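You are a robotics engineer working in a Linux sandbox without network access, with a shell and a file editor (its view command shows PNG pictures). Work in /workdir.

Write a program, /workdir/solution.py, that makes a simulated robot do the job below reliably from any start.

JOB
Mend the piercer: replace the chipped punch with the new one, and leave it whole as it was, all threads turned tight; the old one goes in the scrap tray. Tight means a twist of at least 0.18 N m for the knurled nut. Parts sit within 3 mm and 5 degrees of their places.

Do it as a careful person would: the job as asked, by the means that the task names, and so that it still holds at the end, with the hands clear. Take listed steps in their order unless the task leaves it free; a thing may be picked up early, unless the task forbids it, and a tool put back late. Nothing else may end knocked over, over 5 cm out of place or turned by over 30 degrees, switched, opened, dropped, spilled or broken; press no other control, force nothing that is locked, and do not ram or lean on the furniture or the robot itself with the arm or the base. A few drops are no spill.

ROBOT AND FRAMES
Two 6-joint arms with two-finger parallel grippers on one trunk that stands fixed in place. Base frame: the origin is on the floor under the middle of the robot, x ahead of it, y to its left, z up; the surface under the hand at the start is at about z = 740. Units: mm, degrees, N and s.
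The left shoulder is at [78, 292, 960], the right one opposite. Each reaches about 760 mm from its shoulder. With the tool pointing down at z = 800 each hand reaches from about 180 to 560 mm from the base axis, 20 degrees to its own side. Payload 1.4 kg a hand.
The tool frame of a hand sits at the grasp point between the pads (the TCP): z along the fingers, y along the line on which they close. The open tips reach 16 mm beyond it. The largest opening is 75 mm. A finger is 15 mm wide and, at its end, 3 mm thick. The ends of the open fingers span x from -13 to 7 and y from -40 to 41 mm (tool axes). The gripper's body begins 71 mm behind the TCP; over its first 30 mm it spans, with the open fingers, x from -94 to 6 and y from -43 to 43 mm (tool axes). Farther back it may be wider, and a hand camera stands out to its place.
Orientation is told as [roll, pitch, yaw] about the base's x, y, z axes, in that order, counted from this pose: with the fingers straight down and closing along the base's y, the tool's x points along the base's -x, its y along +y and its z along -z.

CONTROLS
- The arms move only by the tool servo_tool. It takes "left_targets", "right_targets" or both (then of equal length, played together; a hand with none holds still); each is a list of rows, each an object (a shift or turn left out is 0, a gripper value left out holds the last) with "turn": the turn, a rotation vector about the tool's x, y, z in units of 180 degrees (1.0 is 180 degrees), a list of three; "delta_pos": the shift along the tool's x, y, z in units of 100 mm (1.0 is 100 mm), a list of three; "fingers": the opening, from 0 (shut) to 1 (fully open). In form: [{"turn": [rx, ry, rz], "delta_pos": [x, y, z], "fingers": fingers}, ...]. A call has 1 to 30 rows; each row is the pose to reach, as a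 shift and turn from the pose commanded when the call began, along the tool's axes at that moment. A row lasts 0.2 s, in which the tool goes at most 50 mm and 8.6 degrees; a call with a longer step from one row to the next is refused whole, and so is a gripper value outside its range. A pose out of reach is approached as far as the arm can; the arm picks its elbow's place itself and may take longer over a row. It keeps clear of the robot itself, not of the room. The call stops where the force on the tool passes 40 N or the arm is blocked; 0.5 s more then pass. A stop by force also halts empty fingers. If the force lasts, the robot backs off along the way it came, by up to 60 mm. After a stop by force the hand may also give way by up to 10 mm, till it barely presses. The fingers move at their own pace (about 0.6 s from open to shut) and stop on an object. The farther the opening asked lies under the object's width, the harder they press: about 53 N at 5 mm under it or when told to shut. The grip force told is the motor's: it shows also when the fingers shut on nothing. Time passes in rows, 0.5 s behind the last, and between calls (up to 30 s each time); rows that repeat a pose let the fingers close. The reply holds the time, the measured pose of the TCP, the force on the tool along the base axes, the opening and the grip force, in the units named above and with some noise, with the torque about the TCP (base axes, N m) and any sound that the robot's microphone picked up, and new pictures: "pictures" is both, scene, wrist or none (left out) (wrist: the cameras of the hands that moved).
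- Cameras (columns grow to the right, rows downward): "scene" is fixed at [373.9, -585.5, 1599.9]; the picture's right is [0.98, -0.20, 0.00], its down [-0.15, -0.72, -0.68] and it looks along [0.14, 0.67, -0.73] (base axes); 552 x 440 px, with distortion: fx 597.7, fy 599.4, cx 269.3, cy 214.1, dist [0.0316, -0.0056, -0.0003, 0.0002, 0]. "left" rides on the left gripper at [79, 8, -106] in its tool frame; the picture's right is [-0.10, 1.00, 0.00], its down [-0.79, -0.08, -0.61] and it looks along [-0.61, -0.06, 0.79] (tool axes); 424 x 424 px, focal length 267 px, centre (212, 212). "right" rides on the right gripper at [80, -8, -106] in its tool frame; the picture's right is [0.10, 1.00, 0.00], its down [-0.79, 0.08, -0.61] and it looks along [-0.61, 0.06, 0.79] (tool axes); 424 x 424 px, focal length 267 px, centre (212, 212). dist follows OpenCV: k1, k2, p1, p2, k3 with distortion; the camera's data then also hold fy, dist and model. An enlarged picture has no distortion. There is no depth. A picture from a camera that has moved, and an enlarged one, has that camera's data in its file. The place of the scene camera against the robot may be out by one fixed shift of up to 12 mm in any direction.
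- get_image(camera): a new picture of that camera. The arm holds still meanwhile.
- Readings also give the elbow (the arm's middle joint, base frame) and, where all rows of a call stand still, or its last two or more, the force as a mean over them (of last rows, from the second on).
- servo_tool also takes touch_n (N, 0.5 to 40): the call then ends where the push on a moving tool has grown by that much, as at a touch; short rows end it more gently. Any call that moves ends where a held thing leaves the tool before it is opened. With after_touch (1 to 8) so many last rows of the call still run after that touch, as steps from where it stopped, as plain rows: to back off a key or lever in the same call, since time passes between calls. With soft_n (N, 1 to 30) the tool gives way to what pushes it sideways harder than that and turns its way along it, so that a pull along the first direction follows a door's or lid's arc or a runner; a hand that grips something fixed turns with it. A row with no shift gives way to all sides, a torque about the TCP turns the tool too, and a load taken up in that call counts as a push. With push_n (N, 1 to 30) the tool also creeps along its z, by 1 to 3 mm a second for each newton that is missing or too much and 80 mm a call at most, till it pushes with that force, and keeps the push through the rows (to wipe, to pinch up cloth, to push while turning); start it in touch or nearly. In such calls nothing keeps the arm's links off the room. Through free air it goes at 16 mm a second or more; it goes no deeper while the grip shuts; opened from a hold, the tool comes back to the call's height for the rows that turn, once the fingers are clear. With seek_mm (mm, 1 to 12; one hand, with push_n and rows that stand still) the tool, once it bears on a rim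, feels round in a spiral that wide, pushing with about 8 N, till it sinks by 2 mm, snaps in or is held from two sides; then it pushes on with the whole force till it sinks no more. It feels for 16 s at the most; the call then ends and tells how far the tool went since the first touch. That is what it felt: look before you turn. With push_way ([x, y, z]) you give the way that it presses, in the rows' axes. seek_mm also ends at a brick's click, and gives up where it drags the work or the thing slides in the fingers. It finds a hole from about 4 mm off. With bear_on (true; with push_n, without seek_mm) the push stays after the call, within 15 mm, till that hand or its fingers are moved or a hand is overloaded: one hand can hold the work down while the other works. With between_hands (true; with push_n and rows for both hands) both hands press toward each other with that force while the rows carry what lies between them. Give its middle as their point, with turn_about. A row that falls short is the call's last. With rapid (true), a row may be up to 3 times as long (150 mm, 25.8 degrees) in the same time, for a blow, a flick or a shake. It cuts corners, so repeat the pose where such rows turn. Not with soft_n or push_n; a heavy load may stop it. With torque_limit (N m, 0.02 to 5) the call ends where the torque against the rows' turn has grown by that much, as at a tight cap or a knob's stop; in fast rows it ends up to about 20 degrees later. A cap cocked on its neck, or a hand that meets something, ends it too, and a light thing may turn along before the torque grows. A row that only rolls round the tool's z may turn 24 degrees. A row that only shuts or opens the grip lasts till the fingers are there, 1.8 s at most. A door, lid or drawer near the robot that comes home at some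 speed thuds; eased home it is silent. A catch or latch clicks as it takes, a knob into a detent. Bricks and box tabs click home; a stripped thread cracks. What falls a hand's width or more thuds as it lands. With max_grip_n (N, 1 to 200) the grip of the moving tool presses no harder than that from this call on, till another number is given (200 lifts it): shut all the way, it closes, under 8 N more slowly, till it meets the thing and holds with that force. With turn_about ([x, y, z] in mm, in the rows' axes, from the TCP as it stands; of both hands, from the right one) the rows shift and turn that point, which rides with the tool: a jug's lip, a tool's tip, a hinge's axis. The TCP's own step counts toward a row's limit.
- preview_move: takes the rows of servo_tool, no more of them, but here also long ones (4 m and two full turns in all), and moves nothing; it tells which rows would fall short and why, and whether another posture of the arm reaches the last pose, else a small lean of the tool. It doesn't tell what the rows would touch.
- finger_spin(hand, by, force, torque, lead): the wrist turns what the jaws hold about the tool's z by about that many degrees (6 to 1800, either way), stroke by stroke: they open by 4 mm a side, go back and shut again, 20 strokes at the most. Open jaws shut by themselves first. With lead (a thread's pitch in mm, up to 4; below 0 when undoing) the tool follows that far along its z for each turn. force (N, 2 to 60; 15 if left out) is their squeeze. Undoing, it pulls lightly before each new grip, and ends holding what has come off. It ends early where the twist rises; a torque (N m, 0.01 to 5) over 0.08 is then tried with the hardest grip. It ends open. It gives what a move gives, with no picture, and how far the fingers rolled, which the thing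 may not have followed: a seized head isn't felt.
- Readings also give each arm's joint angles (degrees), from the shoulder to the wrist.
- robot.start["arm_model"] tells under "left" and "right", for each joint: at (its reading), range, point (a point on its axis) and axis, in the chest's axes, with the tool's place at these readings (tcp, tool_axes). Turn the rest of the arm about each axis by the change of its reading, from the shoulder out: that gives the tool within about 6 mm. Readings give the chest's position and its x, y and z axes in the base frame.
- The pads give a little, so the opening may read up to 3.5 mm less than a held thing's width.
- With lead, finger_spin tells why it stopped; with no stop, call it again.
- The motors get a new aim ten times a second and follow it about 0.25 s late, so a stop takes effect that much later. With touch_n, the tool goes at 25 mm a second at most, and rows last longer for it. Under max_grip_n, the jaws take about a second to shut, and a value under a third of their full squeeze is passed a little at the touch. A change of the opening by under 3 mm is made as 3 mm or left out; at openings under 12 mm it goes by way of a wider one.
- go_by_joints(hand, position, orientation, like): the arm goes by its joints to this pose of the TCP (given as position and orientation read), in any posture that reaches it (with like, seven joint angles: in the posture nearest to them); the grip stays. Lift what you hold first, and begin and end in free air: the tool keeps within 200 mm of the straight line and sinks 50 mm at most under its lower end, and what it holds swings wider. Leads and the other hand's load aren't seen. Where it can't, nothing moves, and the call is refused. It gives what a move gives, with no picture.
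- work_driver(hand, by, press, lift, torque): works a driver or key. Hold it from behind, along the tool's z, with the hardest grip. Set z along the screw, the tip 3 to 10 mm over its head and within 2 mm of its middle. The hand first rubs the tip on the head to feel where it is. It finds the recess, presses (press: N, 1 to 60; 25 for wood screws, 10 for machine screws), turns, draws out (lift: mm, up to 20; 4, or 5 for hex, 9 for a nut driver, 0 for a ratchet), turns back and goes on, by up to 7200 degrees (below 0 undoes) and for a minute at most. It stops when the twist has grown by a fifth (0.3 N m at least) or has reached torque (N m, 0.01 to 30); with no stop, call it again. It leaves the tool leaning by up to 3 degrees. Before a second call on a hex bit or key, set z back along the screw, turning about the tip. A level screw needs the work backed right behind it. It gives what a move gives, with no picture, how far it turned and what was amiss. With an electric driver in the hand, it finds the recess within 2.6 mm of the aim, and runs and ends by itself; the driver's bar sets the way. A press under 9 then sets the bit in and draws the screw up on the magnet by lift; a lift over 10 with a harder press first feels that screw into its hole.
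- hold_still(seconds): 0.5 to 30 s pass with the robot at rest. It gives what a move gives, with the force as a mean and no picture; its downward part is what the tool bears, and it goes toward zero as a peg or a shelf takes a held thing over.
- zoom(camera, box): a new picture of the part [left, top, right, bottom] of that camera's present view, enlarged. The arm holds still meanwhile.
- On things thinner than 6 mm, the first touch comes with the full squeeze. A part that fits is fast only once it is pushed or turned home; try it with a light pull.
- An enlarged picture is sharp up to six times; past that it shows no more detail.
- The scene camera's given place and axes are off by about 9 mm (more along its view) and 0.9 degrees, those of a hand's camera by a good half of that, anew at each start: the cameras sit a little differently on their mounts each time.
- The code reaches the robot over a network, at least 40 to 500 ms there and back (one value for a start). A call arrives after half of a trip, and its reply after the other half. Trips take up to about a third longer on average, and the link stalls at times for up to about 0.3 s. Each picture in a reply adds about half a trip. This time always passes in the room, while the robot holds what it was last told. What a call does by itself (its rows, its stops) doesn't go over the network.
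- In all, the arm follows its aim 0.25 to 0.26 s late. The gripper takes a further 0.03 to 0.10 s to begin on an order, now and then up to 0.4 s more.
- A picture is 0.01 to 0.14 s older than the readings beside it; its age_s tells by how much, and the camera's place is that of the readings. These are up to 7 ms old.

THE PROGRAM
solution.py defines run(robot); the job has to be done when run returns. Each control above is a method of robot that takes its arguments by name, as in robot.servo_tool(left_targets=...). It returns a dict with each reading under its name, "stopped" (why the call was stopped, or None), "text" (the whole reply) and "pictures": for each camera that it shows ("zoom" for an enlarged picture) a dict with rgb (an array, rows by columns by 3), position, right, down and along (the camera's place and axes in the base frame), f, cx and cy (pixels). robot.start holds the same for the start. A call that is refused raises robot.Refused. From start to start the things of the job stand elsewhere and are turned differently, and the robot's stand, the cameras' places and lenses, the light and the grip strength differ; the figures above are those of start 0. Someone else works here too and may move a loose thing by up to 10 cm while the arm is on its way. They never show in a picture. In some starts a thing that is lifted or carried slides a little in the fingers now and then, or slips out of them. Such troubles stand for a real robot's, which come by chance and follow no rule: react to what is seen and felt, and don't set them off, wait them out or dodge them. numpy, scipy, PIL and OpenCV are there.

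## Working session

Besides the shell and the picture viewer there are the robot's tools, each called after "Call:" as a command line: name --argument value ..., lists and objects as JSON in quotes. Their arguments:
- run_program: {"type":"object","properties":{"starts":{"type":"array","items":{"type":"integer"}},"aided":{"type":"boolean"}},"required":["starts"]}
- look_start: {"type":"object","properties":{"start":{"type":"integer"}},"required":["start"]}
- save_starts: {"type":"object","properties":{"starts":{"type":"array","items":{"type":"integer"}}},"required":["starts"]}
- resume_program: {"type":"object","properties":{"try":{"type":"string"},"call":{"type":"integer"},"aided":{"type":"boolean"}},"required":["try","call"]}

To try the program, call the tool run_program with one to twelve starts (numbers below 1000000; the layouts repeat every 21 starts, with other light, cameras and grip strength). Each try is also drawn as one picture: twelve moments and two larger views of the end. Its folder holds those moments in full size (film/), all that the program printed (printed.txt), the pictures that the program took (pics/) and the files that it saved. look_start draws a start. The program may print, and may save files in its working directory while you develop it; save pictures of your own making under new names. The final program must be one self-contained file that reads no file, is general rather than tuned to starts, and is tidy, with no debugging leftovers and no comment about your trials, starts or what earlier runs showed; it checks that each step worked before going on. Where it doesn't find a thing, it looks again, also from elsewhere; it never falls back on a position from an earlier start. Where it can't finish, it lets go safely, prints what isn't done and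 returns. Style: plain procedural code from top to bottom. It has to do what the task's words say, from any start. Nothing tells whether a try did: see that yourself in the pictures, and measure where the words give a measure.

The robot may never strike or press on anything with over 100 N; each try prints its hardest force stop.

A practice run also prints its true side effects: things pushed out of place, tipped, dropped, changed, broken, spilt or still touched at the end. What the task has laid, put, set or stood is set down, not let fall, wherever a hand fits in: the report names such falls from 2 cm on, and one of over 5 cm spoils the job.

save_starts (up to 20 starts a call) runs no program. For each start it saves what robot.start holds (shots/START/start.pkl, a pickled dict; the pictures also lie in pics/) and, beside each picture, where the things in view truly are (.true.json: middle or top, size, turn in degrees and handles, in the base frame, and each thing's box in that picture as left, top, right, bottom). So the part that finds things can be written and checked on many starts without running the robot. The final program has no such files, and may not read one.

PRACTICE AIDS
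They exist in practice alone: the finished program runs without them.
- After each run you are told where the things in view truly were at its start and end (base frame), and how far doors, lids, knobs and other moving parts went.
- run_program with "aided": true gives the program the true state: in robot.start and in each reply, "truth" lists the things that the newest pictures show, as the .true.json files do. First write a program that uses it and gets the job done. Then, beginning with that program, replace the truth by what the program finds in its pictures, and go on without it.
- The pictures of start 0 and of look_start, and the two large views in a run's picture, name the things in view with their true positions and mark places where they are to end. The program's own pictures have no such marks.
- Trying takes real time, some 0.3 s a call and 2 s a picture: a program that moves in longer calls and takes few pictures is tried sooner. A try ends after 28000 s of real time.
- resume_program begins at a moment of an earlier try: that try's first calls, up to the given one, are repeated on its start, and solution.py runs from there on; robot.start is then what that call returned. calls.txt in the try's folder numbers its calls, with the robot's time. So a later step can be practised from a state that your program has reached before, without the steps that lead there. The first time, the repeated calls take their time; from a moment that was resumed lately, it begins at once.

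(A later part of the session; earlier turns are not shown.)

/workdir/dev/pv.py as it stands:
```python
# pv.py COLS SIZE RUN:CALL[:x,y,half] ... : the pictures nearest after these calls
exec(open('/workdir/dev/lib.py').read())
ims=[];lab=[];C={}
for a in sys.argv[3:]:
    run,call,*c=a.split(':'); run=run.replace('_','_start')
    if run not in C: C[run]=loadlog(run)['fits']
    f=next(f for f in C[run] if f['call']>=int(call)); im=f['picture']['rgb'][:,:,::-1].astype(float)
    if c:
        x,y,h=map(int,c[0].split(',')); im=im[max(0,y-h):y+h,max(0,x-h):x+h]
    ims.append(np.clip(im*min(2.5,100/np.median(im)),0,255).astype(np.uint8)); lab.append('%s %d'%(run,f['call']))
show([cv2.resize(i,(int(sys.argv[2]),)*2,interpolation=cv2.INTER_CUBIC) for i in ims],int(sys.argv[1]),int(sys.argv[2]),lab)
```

Call:
run_program --starts '[81,82,84,86,87,89,92,95,96,103]' --aided true

```text
start 81: the program ran to its end; ended at 2091 s after 900 calls; force stops 0; side effects: none; picture: runs/028_start81/film.png
truly, at the start (base frame, mm): thin punch middle [501.0, 56.0, 792.0], turned -90.0 degrees; thin punch middle [501.0, -16.0, 792.0], turned -90.0 degrees; new punch middle [471.0, -131.0, 780.0], turned 101.0 degrees; retainer plate middle [501.0, 20.0, 777.0], turned -90.0 degrees; knurled nut middle [501.0, 104.0, 790.0], turned -90.0 degrees; knurled nut middle [501.0, -64.0, 790.0], turned -90.0 degrees; chipped punch middle [501.0, 20.0, 792.0], turned -90.0 degrees; scrap tray top [618.0, 8.0, 756.0], turned 14.0 degrees; punch stand middle [541.0, -180.0, 758.0], turned -90.0 degrees; repair board middle [481.0, 20.0, 746.0], turned -90.0 degrees; punch holder middle [501.0, 20.0, 775.0], turned -90.0 degrees; scrap tray middle [618.0, 8.0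, 764.0], turned -166.0 degrees
truly, at the end (base frame, mm): thin punch middle [500.0, 56.0, 792.0], turned -90.0 degrees; thin punch middle [500.0, -16.0, 792.0], turned -90.0 degrees; new punch middle [471.0, -131.0, 780.0], turned 101.0 degrees; retainer plate middle [377.0, 19.0, 757.0], turned -90.0 degrees; knurled nut middle [386.0, 182.0, 759.0], turned 0.0 degrees; knurled nut middle [388.0, -139.0, 759.0], turned 15.0 degrees; chipped punch middle [626.0, 32.0, 766.0], turned -65.0 degrees; scrap tray top [618.0, 8.0, 756.0], turned 14.0 degrees; folded work shirt middle [489.0, 546.0, 769.0], turned -89.0 degrees; punch stand middle [541.0, -180.0, 758.0], turned -90.0 degrees; folded work shirt middle [506.0, 551.0, 749.0], turned -91.0 degrees; repair board middle [481.0, 20.0, 746.0], turned -90.0 degrees; punch holder middle [500.0, 20.0, 775.0], turned -90.0 degrees
Stopped: the new punch could not be brought to its place. Not done: fit the new punch; put the plate on; screw the left nut on tight; screw the right nut on tight; check that the chipped punch is in the tray.
t=2091 calls=900

start 82: the program ran to its end; ended at 1067 s after 537 calls; force stops 0; side effects: none; picture: runs/028_start82/film.png
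truly, at the start (base frame, mm): thin punch middle [551.0, 156.0, 792.0], turned -90.0 degrees; thin punch middle [551.0, 84.0, 792.0], turned -90.0 degrees; new punch middle [553.0, -67.0, 780.0], turned 47.0 degrees; retainer plate middle [551.0, 120.0, 777.0], turned -90.0 degrees; knurled nut middle [551.0, 204.0, 790.0], turned -90.0 degrees; knurled nut middle [551.0, 36.0, 790.0], turned -90.0 degrees; chipped punch middle [551.0, 120.0, 792.0], turned -90.0 degrees; scrap tray top [581.0, 325.0, 756.0], turned 90.0 degrees; repair board middle [531.0, 120.0, 746.0], turned -90.0 degrees; punch holder middle [551.0, 120.0, 775.0], turned -90.0 degrees; scrap tray middle [581.0, 325.0, 764.0], turned -90.0 degrees; top tool cabinet drawer middle [-50.0, -617.0, 872.0], slid to 0.0 (shut 0.0, open 375.0); second tool cabinet drawer middle [-50.0, -617.0, 779.0], slid to 0.0 (shut 0.0, open 375.0)
truly, at the end (base frame, mm): thin punch middle [556.0, 151.0, 794.0], turned -104.0 degrees; thin punch middle [547.0, 83.0, 792.0], turned -93.0 degrees; new punch middle [553.0, -67.0, 780.0], turned 47.0 degrees; retainer plate middle [421.0, 122.0, 757.0], turned -91.0 degrees; knurled nut middle [434.0, 282.0, 759.0], turned 13.0 degrees; knurled nut middle [433.0, -38.0, 759.0], turned -71.0 degrees; chipped punch middle [555.0, 119.0, 794.0], turned -91.0 degrees; scrap tray top [581.0, 325.0, 756.0], turned 90.0 degrees; folded work shirt middle [539.0, 646.0, 769.0], turned -89.0 degrees; scrap tray middle [581.0, 325.0, 764.0], turned -90.0 degrees; punch stand middle [591.0, -80.0, 758.0], turned -90.0 degrees; folded work shirt middle [556.0, 651.0, 749.0], turned -91.0 degrees; punch holder middle [548.0, 119.0, 775.0], turned -91.0 degrees; repair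 board middle [531.0, 120.0, 746.0], turned -90.0 degrees
truly, parts that move: top tool cabinet drawer slides from 0 (shut) to 375 (open) mm: 0 at the start, 0 to 0 on the way, 0 at the end; second tool cabinet drawer slides from 0 (shut) to 375 (open) mm: 0 at the start, 0 to 0 on the way, 0 at the end
Stopped: the chipped punch could not be brought to its place. Not done: put the chipped punch in the tray; fit the new punch; put the plate on; screw the left nut on tight; screw the right nut on tight; check that the chipped punch is in the tray.
t=1067 calls=537

start 84: the program ran to its end; ended at 1886 s after 686 calls; force stops 0; side effects: none; picture: runs/028_start84/film.png
truly, at the start (base frame, mm): thin punch middle [501.0, 106.0, 792.0], turned -90.0 degrees; thin punch middle [501.0, 34.0, 792.0], turned -90.0 degrees; new punch middle [608.0, -174.0, 780.0], turned -130.0 degrees; retainer plate middle [501.0, 70.0, 777.0], turned -90.0 degrees; knurled nut middle [501.0, 154.0, 790.0], turned -90.0 degrees; knurled nut middle [501.0, -14.0, 790.0], turned -90.0 degrees; chipped punch middle [501.0, 70.0, 792.0], turned -90.0 degrees; scrap tray top [531.0, 275.0, 756.0], turned 90.0 degrees; scrap tray middle [531.0, 275.0, 764.0], turned -90.0 degrees; punch holder middle [501.0, 70.0, 775.0], turned -90.0 degrees; repair board middle [481.0, 70.0, 746.0], turned -90.0 degrees
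truly, at the end (base frame, mm): thin punch middle [500.0, 106.0, 792.0], turned -90.0 degrees; thin punch middle [501.0, 34.0, 792.0], turned -90.0 degrees; new punch middle [608.0, -174.0, 780.0], turned -130.0 degrees; retainer plate middle [501.0, 70.0, 777.0], turned -90.0 degrees; knurled nut middle [477.0, 188.0, 759.0], turned -17.0 degrees; knurled nut middle [383.0, -91.0, 759.0], turned -126.0 degrees; chipped punch middle [501.0, 70.0, 792.0], turned -90.0 degrees; scrap tray top [531.0, 276.0, 756.0], turned 90.0 degrees; scrap tray middle [531.0, 276.0, 764.0], turned -90.0 degrees; folded work shirt middle [489.0, 596.0, 769.0], turned -89.0 degrees; punch stand middle [541.0, -130.0, 758.0], turned -90.0 degrees; folded work shirt middle [506.0, 601.0, 749.0], turned -91.0 degrees; repair board middle [481.0, 70.0, 746.0], turned -90.0 degrees; punch holder middle [501.0, 70.0, 775.0], turned -90.0 degrees
Stopped: the left nut could not be brought to its place. Not done: take the left nut off; take the plate off; put the chipped punch in the tray; fit the new punch; put the plate on; screw the left nut on tight; screw the right nut on tight; check that the chipped punch is in the tray.
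t=1886 calls=686

start 86: the program ran to its end; ended at 1374 s after 590 calls; force stops 0; side effects: none; picture: runs/028_start86/film.png
truly, at the start (base frame, mm): thin punch middle [501.0, -44.0, 792.0], turned -90.0 degrees; thin punch middle [501.0, -116.0, 792.0], turned -90.0 degrees; new punch middle [590.0, -308.0, 780.0], turned 93.0 degrees; retainer plate middle [501.0, -80.0, 777.0], turned -90.0 degrees; knurled nut middle [501.0, 4.0, 790.0], turned -90.0 degrees; knurled nut middle [501.0, -164.0, 790.0], turned -90.0 degrees; chipped punch middle [501.0, -80.0, 792.0], turned -90.0 degrees; scrap tray top [531.0, 125.0, 756.0], turned 90.0 degrees; punch stand middle [541.0, -280.0, 758.0], turned -90.0 degrees; punch holder middle [501.0, -80.0, 775.0], turned -90.0 degrees; repair board middle [481.0, -80.0, 746.0], turned -90.0 degrees; scrap tray middle [531.0, 125.0, 764.0], turned -90.0 degrees
truly, at the end (base frame, mm): thin punch middle [499.0, -44.0, 792.0], turned -90.0 degrees; thin punch middle [500.0, -116.0, 792.0], turned -95.0 degrees; new punch middle [590.0, -308.0, 780.0], turned 93.0 degrees; retainer plate middle [376.0, -80.0, 757.0], turned -89.0 degrees; knurled nut middle [395.0, 74.0, 759.0], turned -104.0 degrees; knurled nut middle [383.0, -240.0, 759.0], turned -178.0 degrees; chipped punch middle [500.0, -80.0, 792.0], turned -91.0 degrees; scrap tray top [531.0, 125.0, 756.0], turned 90.0 degrees; scrap tray middle [531.0, 125.0, 764.0], turned -90.0 degrees; folded work shirt middle [490.0, 446.0, 769.0], turned -89.0 degrees; punch stand middle [541.0, -280.0, 758.0], turned -90.0 degrees; folded work shirt middle [507.0, 451.0, 749.0], turned -91.0 degrees; repair board middle [481.0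, -80.0, 746.0], turned -90.0 degrees; punch holder middle [500.0, -80.0, 775.0], turned -89.0 degrees
Stopped: the chipped punch could not be brought to its place. Not done: put the chipped punch in the tray; fit the new punch; put the plate on; screw the left nut on tight; screw the right nut on tight; check that the chipped punch is in the tray.
t=1374 calls=590

start 87: the program ran to its end; ended at 2763 s after 1233 calls; force stops 0; side effects: none; picture: runs/028_start87/film.png
truly, at the start (base frame, mm): thin punch middle [501.0, 56.0, 792.0], turned -90.0 degrees; thin punch middle [501.0, -16.0, 792.0], turned -90.0 degrees; new punch middle [583.0, -209.0, 780.0], turned -108.0 degrees; retainer plate middle [501.0, 20.0, 777.0], turned -90.0 degrees; knurled nut middle [501.0, 104.0, 790.0], turned -90.0 degrees; knurled nut middle [501.0, -64.0, 790.0], turned -90.0 degrees; chipped punch middle [501.0, 20.0, 792.0], turned -90.0 degrees; scrap tray top [531.0, 225.0, 756.0], turned 90.0 degrees; repair board middle [481.0, 20.0, 746.0], turned -90.0 degrees; punch holder middle [501.0, 20.0, 775.0], turned -90.0 degrees; scrap tray middle [531.0, 225.0, 764.0], turned -90.0 degrees; punch stand middle [541.0, -180.0, 758.0], turned -90.0 degrees
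truly, at the end (base frame, mm): thin punch middle [500.0, 56.0, 792.0], turned -90.0 degrees; thin punch middle [501.0, -16.0, 792.0], turned -90.0 degrees; new punch middle [583.0, -209.0, 780.0], turned -108.0 degrees; retainer plate middle [377.0, 18.0, 757.0], turned -90.0 degrees; knurled nut middle [388.0, 179.0, 759.0], turned 29.0 degrees; knurled nut middle [388.0, -140.0, 759.0], turned 44.0 degrees; chipped punch middle [534.0, 229.0, 766.0], turned 99.0 degrees; scrap tray top [531.0, 225.0, 756.0], turned 90.0 degrees; scrap tray middle [531.0, 225.0, 764.0], turned -90.0 degrees; folded work shirt middle [490.0, 546.0, 769.0], turned -89.0 degrees; punch stand middle [541.0, -180.0, 758.0], turned -90.0 degrees; folded work shirt middle [507.0, 551.0, 749.0], turned -91.0 degrees; repair board middle [481.0, 20.0, 746.0], turned -90.0 degrees; punch holder middle [501.0, 20.0, 775.0], turned -90.0 degrees
Stopped: the new punch could not be brought to its place. Not done: fit the new punch; put the plate on; screw the left nut on tight; screw the right nut on tight; check that the chipped punch is in the tray.
t=2763 calls=1233

start 89: the program ran to its end; ended at 2483 s after 1186 calls; force stops 0; side effects: none; picture: runs/028_start89/film.png
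truly, at the start (base frame, mm): thin punch middle [501.0, 106.0, 792.0], turned -90.0 degrees; thin punch middle [501.0, 34.0, 792.0], turned -90.0 degrees; new punch middle [479.0, -158.0, 780.0], turned -102.0 degrees; retainer plate middle [501.0, 70.0, 777.0], turned -90.0 degrees; knurled nut middle [501.0, 154.0, 790.0], turned -90.0 degrees; knurled nut middle [501.0, -14.0, 790.0], turned -90.0 degrees; chipped punch middle [501.0, 70.0, 792.0], turned -90.0 degrees; scrap tray top [531.0, 275.0, 756.0], turned 90.0 degrees; scrap tray middle [531.0, 275.0, 764.0], turned -90.0 degrees; punch holder middle [501.0, 70.0, 775.0], turned -90.0 degrees; repair board middle [481.0, 70.0, 746.0], turned -90.0 degrees; punch stand middle [541.0, -130.0, 758.0], turned -90.0 degrees; folded work shirt middle [489.0, 596.0, 769.0], turned -89.0 degrees; folded work shirt middle [506.0, 601.0, 749.0], turned -91.0 degrees
truly, at the end (base frame, mm): thin punch middle [500.0, 107.0, 792.0], turned -90.0 degrees; thin punch middle [499.0, 34.0, 792.0], turned -90.0 degrees; new punch middle [499.0, 70.0, 792.0], turned -25.0 degrees; retainer plate middle [500.0, 70.0, 777.0], turned -90.0 degrees; knurled nut middle [500.0, 154.0, 790.0], turned 72.0 degrees; knurled nut middle [499.0, -14.0, 790.0], turned -121.0 degrees; chipped punch middle [544.0, 271.0, 784.0], turned -33.0 degrees; scrap tray top [531.0, 275.0, 756.0], turned 90.0 degrees; scrap tray middle [531.0, 275.0, 764.0], turned -90.0 degrees; folded work shirt middle [489.0, 596.0, 769.0], turned -89.0 degrees; punch stand middle [541.0, -130.0, 758.0], turned -90.0 degrees; folded work shirt middle [506.0, 601.0, 749.0], turned -91.0 degrees; repair board middle [481.0, 70.0, 746.0], turned -90.0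 degrees; punch holder middle [500.0, 70.0, 775.0], turned -90.0 degrees
The piercer is mended.
t=2483 calls=1186

start 92: the program ran to its end; ended at 2349 s after 1114 calls; force stops 0; side effects: none; picture: runs/028_start92/film.png
truly, at the start (base frame, mm): thin punch middle [501.0, 106.0, 792.0], turned -90.0 degrees; thin punch middle [501.0, 34.0, 792.0], turned -90.0 degrees; new punch middle [488.0, -148.0, 780.0], turned 26.0 degrees; retainer plate middle [501.0, 70.0, 777.0], turned -90.0 degrees; knurled nut middle [501.0, 154.0, 790.0], turned -90.0 degrees; knurled nut middle [501.0, -14.0, 790.0], turned -90.0 degrees; chipped punch middle [501.0, 70.0, 792.0], turned -90.0 degrees; scrap tray top [531.0, 275.0, 756.0], turned 90.0 degrees; punch holder middle [501.0, 70.0, 775.0], turned -90.0 degrees; repair board middle [481.0, 70.0, 746.0], turned -90.0 degrees; scrap tray middle [531.0, 275.0, 764.0], turned -90.0 degrees; punch stand middle [541.0, -130.0, 758.0], turned -90.0 degrees
truly, at the end (base frame, mm): thin punch middle [500.0, 106.0, 792.0], turned -88.0 degrees; thin punch middle [500.0, 34.0, 792.0], turned -90.0 degrees; new punch middle [500.0, 70.0, 792.0], turned 36.0 degrees; retainer plate middle [500.0, 70.0, 777.0], turned -91.0 degrees; knurled nut middle [500.0, 154.0, 790.0], turned 74.0 degrees; knurled nut middle [499.0, -14.0, 790.0], turned -121.0 degrees; chipped punch middle [538.0, 273.0, 766.0], turned -157.0 degrees; scrap tray top [531.0, 275.0, 756.0], turned 90.0 degrees; scrap tray middle [531.0, 275.0, 764.0], turned -90.0 degrees; folded work shirt middle [489.0, 596.0, 769.0], turned -89.0 degrees; punch stand middle [541.0, -130.0, 758.0], turned -90.0 degrees; folded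 work shirt middle [506.0, 601.0, 749.0], turned -91.0 degrees; repair board middle [481.0, 70.0, 746.0], turned -90.0 degrees; punch holder middle [500.0, 70.0, 775.0], turned -90.0 degrees
The piercer is mended.
t=2349 calls=1114

start 95: the program ran to its end; ended at 2205 s after 934 calls; force stops 0; side effects: none; picture: runs/028_start95/film.png
truly, at the start (base frame, mm): thin punch middle [501.0, 106.0, 792.0], turned -90.0 degrees; thin punch middle [501.0, 34.0, 792.0], turned -90.0 degrees; new punch middle [557.0, -95.0, 780.0], turned 16.0 degrees; retainer plate middle [501.0, 70.0, 777.0], turned -90.0 degrees; knurled nut middle [501.0, 154.0, 790.0], turned -90.0 degrees; knurled nut middle [501.0, -14.0, 790.0], turned -90.0 degrees; chipped punch middle [501.0, 70.0, 792.0], turned -90.0 degrees; scrap tray top [529.0, 246.0, 756.0], turned -82.0 degrees; scrap tray middle [529.0, 246.0, 764.0], turned 98.0 degrees; punch stand middle [541.0, -131.0, 758.0], turned -91.0 degrees; punch holder middle [501.0, 70.0, 775.0], turned -90.0 degrees; repair board middle [481.0, 70.0, 746.0], turned -90.0 degrees; folded work shirt middle [489.0, 596.0, 769.0], turned -89.0 degrees; folded work shirt middle [506.0, 601.0, 749.0], turned -91.0 degrees
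truly, at the end (base frame, mm): thin punch middle [501.0, 106.0, 792.0], turned -90.0 degrees; thin punch middle [501.0, 34.0, 792.0], turned -91.0 degrees; new punch middle [501.0, 70.0, 792.0], turned 58.0 degrees; retainer plate middle [501.0, 69.0, 777.0], turned -90.0 degrees; knurled nut middle [501.0, 154.0, 790.0], turned -14.0 degrees; knurled nut middle [501.0, -14.0, 790.0], turned -112.0 degrees; chipped punch middle [535.0, 246.0, 784.0], turned -34.0 degrees; scrap tray top [529.0, 246.0, 756.0], turned -82.0 degrees; folded work shirt middle [489.0, 596.0, 769.0], turned -89.0 degrees; punch stand middle [540.0, -132.0, 758.0], turned -90.0 degrees; scrap tray middle [529.0, 246.0, 764.0], turned 98.0 degrees; folded work shirt middle [506.0, 601.0, 749.0], turned -91.0 degrees; repair board middle [481.0, 70.0, 746.0], turned -90.0 degrees; punch holder middle [501.0, 70.0, 775.0], turned -90.0 degrees
The piercer is mended.
t=2205 calls=934

start 96: the program ran to its end; ended at 2037 s after 1001 calls; force stops 0; side effects: none; picture: runs/028_start96/film.png
truly, at the start (base frame, mm): thin punch middle [501.0, 156.0, 792.0], turned -90.0 degrees; thin punch middle [501.0, 84.0, 792.0], turned -90.0 degrees; new punch middle [614.0, -100.0, 780.0], turned 5.0 degrees; retainer plate middle [501.0, 120.0, 777.0], turned -90.0 degrees; knurled nut middle [501.0, 204.0, 790.0], turned -90.0 degrees; knurled nut middle [501.0, 36.0, 790.0], turned -90.0 degrees; chipped punch middle [501.0, 120.0, 792.0], turned -90.0 degrees; scrap tray top [531.0, 325.0, 756.0], turned 90.0 degrees; scrap tray middle [531.0, 325.0, 764.0], turned -90.0 degrees; punch holder middle [501.0, 120.0, 775.0], turned -90.0 degrees; repair board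 middle [481.0, 120.0, 746.0], turned -90.0 degrees; folded work shirt middle [489.0, 646.0, 769.0], turned -89.0 degrees; folded work shirt middle [506.0, 651.0, 749.0], turned -91.0 degrees
truly, at the end (base frame, mm): thin punch middle [501.0, 155.0, 792.0], turned -90.0 degrees; thin punch middle [500.0, 83.0, 792.0], turned -90.0 degrees; new punch middle [500.0, 119.0, 792.0], turned 4.0 degrees; retainer plate middle [501.0, 119.0, 777.0], turned -91.0 degrees; knurled nut middle [501.0, 203.0, 790.0], turned -19.0 degrees; knurled nut middle [500.0, 35.0, 790.0], turned -176.0 degrees; chipped punch middle [535.0, 324.0, 784.0], turned -32.0 degrees; scrap tray top [531.0, 325.0, 756.0], turned 90.0 degrees; scrap tray middle [531.0, 325.0, 764.0], turned -90.0 degrees; folded work shirt middle [489.0, 646.0, 769.0], turned -89.0 degrees; punch stand middle [541.0, -80.0, 758.0], turned -90.0 degrees; folded work shirt middle [506.0, 651.0, 749.0], turned -91.0 degrees; repair board middle [481.0, 120.0, 746.0], turned -90.0 degrees; punch holder middle [501.0, 119.0, 775.0], turned -90.0 degrees
The piercer is mended.
t=2037 calls=1001

start 103: the program ran to its end; ended at 2822 s after 1322 calls; force stops 0; side effects: none; picture: runs/028_start103/film.png
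truly, at the start (base frame, mm): thin punch middle [551.0, 156.0, 792.0], turned -90.0 degrees; thin punch middle [551.0, 84.0, 792.0], turned -90.0 degrees; new punch middle [553.0, -67.0, 780.0], turned 47.0 degrees; retainer plate middle [551.0, 120.0, 777.0], turned -90.0 degrees; knurled nut middle [551.0, 204.0, 790.0], turned -90.0 degrees; knurled nut middle [551.0, 36.0, 790.0], turned -90.0 degrees; chipped punch middle [551.0, 120.0, 792.0], turned -90.0 degrees; scrap tray top [581.0, 325.0, 756.0], turned 90.0 degrees; scrap tray middle [581.0, 325.0, 764.0], turned -90.0 degrees; repair board middle [531.0, 120.0, 746.0], turned -90.0 degrees; punch holder middle [551.0, 120.0, 775.0], turned -90.0 degrees; punch stand middle [591.0, -80.0, 758.0], turned -90.0 degrees
truly, at the end (base frame, mm): thin punch middle [550.0, 155.0, 792.0], turned -90.0 degrees; thin punch middle [550.0, 83.0, 792.0], turned -90.0 degrees; new punch middle [550.0, 119.0, 792.0], turned -88.0 degrees; retainer plate middle [550.0, 118.0, 777.0], turned -91.0 degrees; knurled nut middle [550.0, 203.0, 790.0], turned 14.0 degrees; knurled nut middle [549.0, 35.0, 790.0], turned 144.0 degrees; chipped punch middle [588.0, 324.0, 766.0], turned -91.0 degrees; scrap tray top [581.0, 325.0, 756.0], turned 90.0 degrees; scrap tray middle [581.0, 325.0, 764.0], turned -90.0 degrees; folded work shirt middle [540.0, 646.0, 769.0], turned -89.0 degrees; punch stand middle [591.0, -80.0, 758.0], turned -90.0 degrees; folded work shirt middle [557.0, 651.0, 749.0], turned -91.0 degrees; repair board middle [531.0, 120.0, 746.0], turned -90.0 degrees; punch holder middle [549.0, 119.0, 775.0], turned -90.0 degrees
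The piercer is mended.
t=2822 calls=1322
```

```bash
cd /workdir; for s in 81 87; do echo == $s; tail -48 runs/028_start$s/log.txt | head -22 | cut -c1-190; done
```

```text
== 81
[818 t1896 w2707] search new punch 0.01 from [122.   429.74   0.  ] at [130.12 440.63  19.2 ] lean 126
[820 t1900 w2713] search new punch 0.0 from [118.8 467.2   0. ] at [121.03 507.07  21.5 ] lean 125
[822 t1904 w2718] search new punch 0.18 from [101.05 405.34 -12.  ] at [114.87 400.71  26.91] lean 121
[822 t1904 w2718]    truth [([-29.0, -151.0, 28.0], 101.0, 0)]
[827 t1912 w2727] search new punch 0.04 from [ 78.42 403.59   0.  ] at [106.01 404.82 -16.71] lean 108
[829 t1916 w2734] search new punch 0.08 from [ 34.63 404.68   0.  ] at [ 59.21 398.45  16.57] lean 121
[831 t1920 w2739] search new punch 0.03 from [125.1  406.27   0.  ] at [132.1  417.67  18.26] lean 118
[833 t1924 w2745] search new punch 0.26 from [117.67 405.44   0.  ] at [139.76 419.22 -19.19] lean 120
[835 t1928 w2751] search new punch 0.16 from [100.46 402.46 -12.  ] at [106.99 398.69  17.33] lean 174
[835 t1928 w2751]    truth [([-29.0, -151.0, 28.0], 101.0, 0)]
[835 t1928 w2775] plan new punch laid_ready [-99.    0.4] left lean 120 tilt 30 yaw -6
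[838 t1947 w2787] MISSED the new punch is not where it was
[843 t1954 w2799] search new punch 0.03 from [119.11 395.27  -0.  ] at [124.59 417.58  26.66] lean 117
[845 t1958 w2809] search new punch 0.08 from [ 58.17 402.62  -0.  ] at [ 68.11 405.69   0.32] lean 123
[847 t1962 w2818] search new punch 0.01 from [127.99 431.61  -0.  ] at [136.26 441.42  17.68] lean 122
[849 t1966 w2826] search new punch 0.01 from [132.2  472.86  -0.  ] at [104.57 493.31  20.35] lean 45
[851 t1971 w2835] search new punch 0.0 from [142.38 418.76 -12.  ] at [158.15 412.74 -26.73] lean 96
[851 t1971 w2835]    truth [([-29.0, -151.0, 28.0], 101.0, 0)]
[856 t1979 w2846] search new punch 0.18 from [ 76.23 403.33   0.  ] at [106.64 397.69  18.17] lean 174
[858 t1984 w2854] search new punch 0.03 from [ 37.77 405.25  -0.  ] at [ 64.48 410.06 -15.97] lean 110
[860 t1988 w2860] search new punch 0.33 from [115.15 405.39   0.  ] at [138.79 417.99 -18.84] lean 114
[860 t1988 w2860]    truth [([-29.0, -151.0, 28.0], 101.0, 0)]
== 87
[1150 t2579 w3435] search new punch 0.18 from [157.28 236.91   0.  ] at [153.55 254.17   0.83] lean 83
[1152 t2583 w3439] search new punch 0.15 from [ 46.3  391.77   0.  ] at [ 68.39 400.21  13.42] lean 121
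[1154 t2587 w3444] search new punch 0.15 from [154.71 275.88   0.  ] at [135.23 283.06  18.03] lean 44
[1156 t2591 w3448] search new punch 0.19 from [108.34 403.34 -12.  ] at [119.21 403.74  22.39] lean 54
[1156 t2591 w3448]    truth [([82.0, -229.0, 28.0], -108.0, 0)]
[1161 t2600 w3456] search new punch 0.03 from [ 88.71 401.24   0.  ] at [117.03 404.21 -19.2 ] lean 106
[1163 t2604 w3461] search new punch 0.14 from [ 48.87 400.76   0.  ] at [ 53.61 404.2   -1.36] lean 121
[1165 t2608 w3465] search new punch 0.12 from [ -2.26 403.09   0.  ] at [  6.97 403.77   2.  ] lean 128
[1167 t2612 w3470] search new punch 0.07 from [166.8  261.19   0.  ] at [137.22 269.99  14.97] lean 51
[1169 t2616 w3475] search new punch 0.08 from [106.31 399.42 -12.  ] at [127.17 394.64 -14.07] lean 93
[1169 t2616 w3475]    truth [([82.0, -229.0, 28.0], -108.0, 0)]
[1174 t2626 w3484] search new punch 0.3 from [ 71.09 395.08   0.  ] at [ 95.75 403.38 -11.03] lean 83
[1176 t2629 w3488] search new punch 0.24 from [110.26 395.37   0.  ] at [116.63 407.51  13.32] lean 49
[1178 t2633 w3492] search new punch 0.22 from [156.53 232.76   0.  ] at [150.37 263.29  19.91] lean 43
[1180 t2637 w3496] search new punch 0.33 from [ 32.37 397.6    0.  ] at [ 58.   403.41  -3.7 ] lean 88
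[1180 t2637 w3496]    truth [([82.0, -229.0, 28.0], -108.0, 0)]
[1180 t2637 w3510] plan new punch laid_ready [-10.46   0.8 ] left lean 88 tilt 15 yaw -6
[1183 t2657 w3520] MISSED the new punch is not where it was
[1188 t2664 w3526] search new punch 0.11 from [ 75.56 404.27   0.  ] at [ 81.7  406.68  -4.37] lean 131
[1190 t2667 w3530] search new punch 0.03 from [159.89 203.05   0.  ] at [164.94 236.01  -6.34] lean 92
[1192 t2671 w3533] search new punch 0.19 from [138.29 394.49   0.  ] at [141.75 419.11 -19.85] lean 121
[1194 t2675 w3537] search new punch 0.15 from [  1.41 390.93   0.  ] at [ 38.7  402.27  17.28] lean 172
```

```bash
cd /workdir && for s in 82 86; do echo == $s; grep -A36 "put plate" runs/028_start$s/log.txt | grep -v truth | tail -36 | cut -c1-170; done; echo == 84; grep -A45 "DROP left nut" runs/028_start84/log.txt | grep -v "truth\|search" | cut -c1-170
```

```text
== 82
[443 t847 w1210] plan chipped punch in_the_tray [0.74] left lean 0 tilt 25 yaw -60
[446 t855 w1217] MISSED the chipped punch is not where it was
[449 t860 w1222] on seat? chipped punch 0.54 [ 1.35  0.83 14.06]
[449 t860 w1228] plan chipped punch in_the_tray [0.74] left lean 0 tilt 25 yaw -60
[452 t868 w1237] MISSED the chipped punch is not where it was
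[455 t874 w1243] on seat? chipped punch 0.48 [ 1.08  1.02 13.26]
[455 t874 w1252] plan chipped punch in_the_tray [0.74] left lean 0 tilt 25 yaw -60
[458 t883 w1260] MISSED the chipped punch is not where it was
[461 t888 w1267] on seat? chipped punch 0.49 [ 1.17  1.01 13.73]
[461 t888 w1276] plan chipped punch in_the_tray [0.74] left lean 0 tilt 25 yaw -60
[464 t897 w1284] MISSED the chipped punch is not where it was
[467 t902 w1292] on seat? chipped punch 0.49 [ 1.07  1.07 13.35]
[467 t902 w1301] plan chipped punch in_the_tray [0.74] left lean 0 tilt 25 yaw -60
[470 t911 w1310] MISSED the chipped punch is not where it was
[473 t916 w1316] on seat? chipped punch 0.48 [ 0.91  1.12 13.06]
[473 t916 w1320] plan chipped punch in_the_tray [0.74] left lean 0 tilt 25 yaw -60
[476 t924 w1327] MISSED the chipped punch is not where it was
[479 t929 w1332] on seat? chipped punch 0.49 [ 1.33  1.01 13.94]
[479 t929 w1337] plan chipped punch in_the_tray [0.74] left lean 0 tilt 25 yaw -60
[482 t938 w1343] MISSED the chipped punch is not where it was
[485 t943 w1349] on seat? chipped punch 0.48 [ 1.09  1.03 13.49]
[485 t943 w1357] plan chipped punch in_the_tray [0.74] left lean 0 tilt 25 yaw -60
[488 t952 w1366] MISSED the chipped punch is not where it was
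[491 t957 w1372] on seat? chipped punch 0.52 [ 1.72  0.81 14.78]
[491 t957 w1386] plan chipped punch in_the_tray [0.74] left lean 0 tilt 25 yaw -60
[494 t966 w1394] MISSED the chipped punch is not where it was
[497 t971 w1401] on seat? chipped punch 0.49 [ 1.08  1.04 13.39]
[497 t971 w1413] plan chipped punch in_the_tray [0.74] left lean 0 tilt 25 yaw -60
[500 t980 w1422] MISSED the chipped punch is not where it was
[503 t985 w1428] on seat? chipped punch 0.49 [ 1.51  0.97 14.23]
[503 t985 w1437] plan chipped punch in_the_tray [0.74] left lean 0 tilt 25 yaw -60
[506 t994 w1444] MISSED the chipped punch is not where it was
[509 t999 w1449] on seat? chipped punch 0.49 [ 1.07  1.08 13.35]
[509 t999 w1461] plan chipped punch in_the_tray [0.74] left lean 0 tilt 25 yaw -60
[512 t1008 w1468] MISSED the chipped punch is not where it was
[515 t1013 w1475] on seat? chipped punch 0.48 [ 1.12  1.1  13.43]
== 86
[384 t865 w1167] plan chipped punch in_the_tray [0.6] right lean 0 tilt 45 yaw 90
[393 t885 w1181] MISSED the chipped punch is not where it was
[397 t894 w1189] on seat? chipped punch 0.79 [ 0.06 -0.03 11.34]
[397 t894 w1200] plan chipped punch in_the_tray [0.6] right lean 0 tilt 45 yaw 90
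[406 t916 w1216] MISSED the chipped punch is not where it was
[410 t925 w1223] on seat? chipped punch 0.78 [ 0.13 -0.1  11.55]
[410 t925 w1236] plan chipped punch in_the_tray [0.6] right lean 0 tilt 45 yaw 90
[419 t948 w1258] MISSED the chipped punch is not where it was
[423 t957 w1266] on seat? chipped punch 0.79 [ 0.14 -0.05 11.58]
[423 t957 w1282] plan chipped punch in_the_tray [0.6] right lean 0 tilt 45 yaw 90
[432 t980 w1303] MISSED the chipped punch is not where it was
[436 t990 w1311] on seat? chipped punch 0.78 [ 0.2  -0.04 11.62]
[436 t990 w1318] plan chipped punch in_the_tray [0.6] right lean 0 tilt 45 yaw 90
[445 t1012 w1335] MISSED the chipped punch is not where it was
[449 t1021 w1343] on seat? chipped punch 0.84 [ 0.07 -0.07 11.44]
[449 t1021 w1365] plan chipped punch in_the_tray [0.6] right lean 0 tilt 45 yaw 90
[458 t1045 w1384] MISSED the chipped punch is not where it was
[462 t1054 w1392] on seat? chipped punch 0.8 [ 0.15 -0.06 11.6 ]
[462 t1054 w1408] plan chipped punch in_the_tray [0.6] right lean 0 tilt 45 yaw 90
[471 t1077 w1427] MISSED the chipped punch is not where it was
[475 t1086 w1435] on seat? chipped punch 0.75 [ 0.22 -0.11 11.58]
[475 t1086 w1451] plan chipped punch in_the_tray [0.6] right lean 0 tilt 45 yaw 90
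[484 t1110 w1468] MISSED the chipped punch is not where it was
[488 t1119 w1476] on seat? chipped punch 0.83 [ 0.05 -0.03 11.4 ]
[488 t1119 w1486] plan chipped punch in_the_tray [0.6] right lean 0 tilt 45 yaw 90
[497 t1142 w1502] MISSED the chipped punch is not where it was
[501 t1151 w1509] on seat? chipped punch 0.77 [ 0.14  0.04 11.46]
[501 t1151 w1522] plan chipped punch in_the_tray [0.6] right lean 0 tilt 45 yaw 90
[510 t1174 w1537] MISSED the chipped punch is not where it was
[514 t1183 w1543] on seat? chipped punch 0.79 [ 0.12 -0.06 11.42]
[514 t1183 w1553] plan chipped punch in_the_tray [0.6] right lean 0 tilt 45 yaw 90
[523 t1205 w1570] MISSED the chipped punch is not where it was
[527 t1214 w1579] on seat? chipped punch 0.78 [ 0.13 -0.06 11.47]
[527 t1214 w1595] plan chipped punch in_the_tray [0.6] right lean 0 tilt 45 yaw 90
[536 t1238 w1611] MISSED the chipped punch is not where it was
[540 t1247 w1620] on seat? chipped punch 0.81 [ 0.1  -0.08 11.49]
== 84
[323 t702 w953] DROP left nut [-36.65 110.87  47.99]
[323 t702 w953] STOPPED servo_tool injected drop of left nut
[323 t702 w953] MISSED the left nut has slipped
[328 t710 w959] CREEP [-1.  0.  0.] left ['pinch', 'swing', 'move', 'shut_on', 'move']
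[328 t710 w959] on seat? left nut 0.06 [ 0.02 84.02 34.64]
[330 t713 w1038] plan left nut laid_ready [-99.  -99.    0.2] left lean 180 tilt 45 yaw -90
[356 t794 w1125] MISSED the fingers have not got the left nut
[360 t803 w1136] CREEP [1. 0. 0.] left ['shut_on', 'move']
[360 t803 w1137] on seat? left nut 0.06 [ 0.02 84.   31.36]
[362 t806 w1250] plan left nut laid_ready [-99.   -99.     0.44] left lean 180 tilt 45 yaw -90
[386 t885 w1323] CREEP [-1.  0.  0.] left ['sink']
[390 t896 w1341] MISSED the fingers do not get round the left nut
[395 t906 w1354] on seat? left nut 0.05 [ 0.02 83.99 35.51]
[397 t910 w1500] plan left nut laid_ready [-99.   -99.     0.29] left lean 180 tilt 45 yaw -90
[397 t910 w1501] rake left nut left [-38.97  22.5    0.  ] ease 1.00
[410 t968 w1543] MISSED the left nut has been raked free
[414 t976 w1550] CREEP [1. 0. 0.] left ['move']
[414 t976 w1551] on seat? left nut 0.04 [ 0.   84.   34.28]
[416 t979 w1690] plan left nut laid_ready [-99.   -99.     0.16] left lean 180 tilt 40 yaw -90
[430 t1036 w1725] MISSED the fingers have not got the left nut
[434 t1045 w1734] on seat? left nut 0.05 [-0.   83.99 30.67]
[436 t1048 w1832] plan left nut laid_ready [-99.   -99.     0.16] left lean 180 tilt 40 yaw -90
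[445 t1096 w1860] MISSED the left nut is not where it was
[449 t1105 w1867] on seat? left nut 0.06 [-0.   84.   30.05]
[451 t1109 w1947] plan left nut laid_ready [-99.   -99.     0.28] left lean 180 tilt 45 yaw -90
[466 t1169 w1985] MISSED the left nut is not where it was
[470 t1178 w1993] on seat? left nut 0.07 [ 0.03 84.   35.62]
[472 t1182 w2093] plan left nut laid_ready [-99.   -99.     0.39] left lean 180 tilt 45 yaw -90
[484 t1236 w2126] MISSED the left nut is not where it was
[488 t1245 w2134] on seat? left nut 0.06 [ 0.03 83.99 36.06]
```

```bash
cd /workdir && for s in 81 87; do echo == $s; grep "new punch" runs/028_start$s/log.txt | head -12 | cut -c1-150; done; echo == 82; grep -B22 "put plate" runs/028_start82/log.txt | grep -v "truth" | cut -c1-150 | tail -22; echo; grep -h CREEP runs/028_*/log.txt | sed 's/^[^ ]* [^ ]* [^ ]* CREEP //' | sed 's/^\[[^]]*\] [a-z]* //' | sort | uniq -c | sort -rn | head -12
```

```text
== 81
[23 t33 w48] search new punch 0.0 from [ 238.74 -309.65  -12.  ] at [ 250.92 -321.98    0.46] lean 141
[25 t36 w57] search new punch 0.07 from [  2.1  -40.12  42.  ] at [-11.83 -12.93  33.87] lean 95
[27 t40 w66] search new punch 0.38 from [ 73.54 398.46   0.  ] at [ 97.56 401.3  -17.78] lean 86
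[370 t870 w1108] plan new punch laid_ready [-5.56  0.73] left lean 86 tilt 25 yaw 0
[373 t892 w1121] MISSED the new punch is not where it was
[378 t899 w1132] search new punch 0.1 from [116.31 392.4    0.  ] at [109.58 404.27  16.13] lean 11
[380 t903 w1143] search new punch 0.06 from [ 54.11 403.65   0.  ] at [ 64.52 405.03  -1.01] lean 124
[382 t907 w1151] search new punch 0.03 from [126.88 427.48   0.  ] at [127.85 457.51  27.92] lean 47
[384 t912 w1160] search new punch 0.01 from [129.49 467.88   0.  ] at [123.57 499.31  25.32] lean 110
[386 t916 w1168] search new punch 0.18 from [ 99.28 401.69 -12.  ] at [106.06 400.11  17.63] lean 119
[391 t924 w1177] search new punch 0.15 from [ 77.05 402.61   0.  ] at [ 95.29 396.63  10.7 ] lean 126
[393 t928 w1183] search new punch 0.1 from [ 38.57 400.14  -0.  ] at [ 59.26 398.26  12.87] lean 120
== 87
[23 t32 w49] search new punch 0.02 from [167.93 181.74   0.  ] at [160.23 226.07   2.55] lean 127
[25 t36 w58] search new punch 0.29 from [158.66 281.09 -12.  ] at [159.55 270.2   17.75] lean 55
[27 t40 w66] search new punch 0.02 from [  9.72 138.79  12.  ] at [ 34.83 139.95  -0.71] lean 96
[29 t43 w75] search new punch 0.0 from [163.17 218.37   0.  ] at [175.4  253.04  11.49] lean 93
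[44 t71 w121] search new punch 0.14 from [153.93 221.46  -0.  ] at [141.67 223.75  11.16] lean 58
[46 t75 w130] search new punch 0.28 from [200.31 188.5    0.  ] at [165.7  166.99  25.1 ] lean 47
[48 t79 w135] search new punch 0.2 from [155.99 265.32   0.  ] at [158.73 251.51  14.92] lean 47
[50 t83 w140] search new punch 0.03 from [144.15 232.47  12.  ] at [108.3  221.93  21.63] lean 120
[52 t86 w145] search new punch 0.16 from [160.91 268.61 -12.  ] at [157.64 264.48   0.16] lean 61
[162 t378 w494] search new punch 0.3 from [-87.3  381.16   0.  ] at [-69.65 403.65 -10.65] lean 96
[164 t382 w500] search new punch 0.05 from [158.66 198.96   0.  ] at [157.66 226.84  -0.89] lean 95
[166 t386 w505] search new punch 0.03 from [153.38 262.95   0.  ] at [168.59 235.74  20.66] lean 121
== 82
[244 t434 w624] put right nut loose [-112.82 -158.38    2.49] lean 0
[244 t434 w628] strokes left 10 -100 80 [59, 59]
[248 t446 w639] strokes left 10 -100 80 [56, 57]
[356 t700 w1011] off after 12 37.37776960121968
[364 t713 w1028] DROP left nut [-113.37  160.5    16.33]
[364 t713 w1028] STOPPED servo_tool injected drop of left nut
[364 t713 w1028] MISSED the left nut has slipped
[369 t720 w1034] on seat? left nut 0.08 [ 0.   84.02 34.01]
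[371 t723 w1045] search left nut 0.59 from [-111.76  155.29   12.67] at [-119.13  159.96    8.84] lean 1
[371 t723 w1050] plan left nut aside [1.] left lean 0 tilt 10 yaw 0
[392 t760 w1091] set down [-0.47 -0.29 -0.84] [0.1, -0.4, 8.2]
[397 t766 w1098] put left nut loose [-116.27  160.6    -1.55] lean 0
[397 t766 w1099] plan plate aside [0.55] left lean 0 tilt 30 yaw -90
[414 t799 w1131] DROP plate [-17.91  -4.34 106.47]
[414 t799 w1131] STOPPED servo_tool injected drop of plate
[414 t799 w1131] MISSED the plate has slipped
[418 t804 w1137] on seat? plate 0.37 [ 0.44  0.15 15.79]
[420 t808 w1153] search plate 0.74 from [-85.64   0.97   0.  ] at [-88.08   5.77   4.7 ] lean 1
[420 t808 w1157] plan plate aside [0.82] left lean 0 tilt 10 yaw -93
[438 t841 w1194] set down [-2.57 -0.12 -2.  ] [-2.9, 1.6, 2.0]
[443 t847 w1201] put plate loose [-127.41   -0.37   -0.5 ] lean 0

     10 ['pinch', 'swing', 'move', 'swing_back']
      4 ['pinch', 'swing', 'swing_back']
      2 ['sink']
      1 ['tighten', 'pinch', 'swing', 'move']
      1 ['shut_on', 'move']
      1 ['pinch', 'swing-2', 'swing_back']
      1 ['pinch', 'swing', 'move', 'shut_on', 'move']
      1 ['move']
```

```bash
cd /workdir && python3 dev/pv.py 4 400 028_82:446 028_82:449 028_86:387 028_86:393 028_84:328 028_84:355 028_84:390 028_84:429 028_84:445 028_84:466 028_81:833 028_87:1180
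```

```text
(no output)
```

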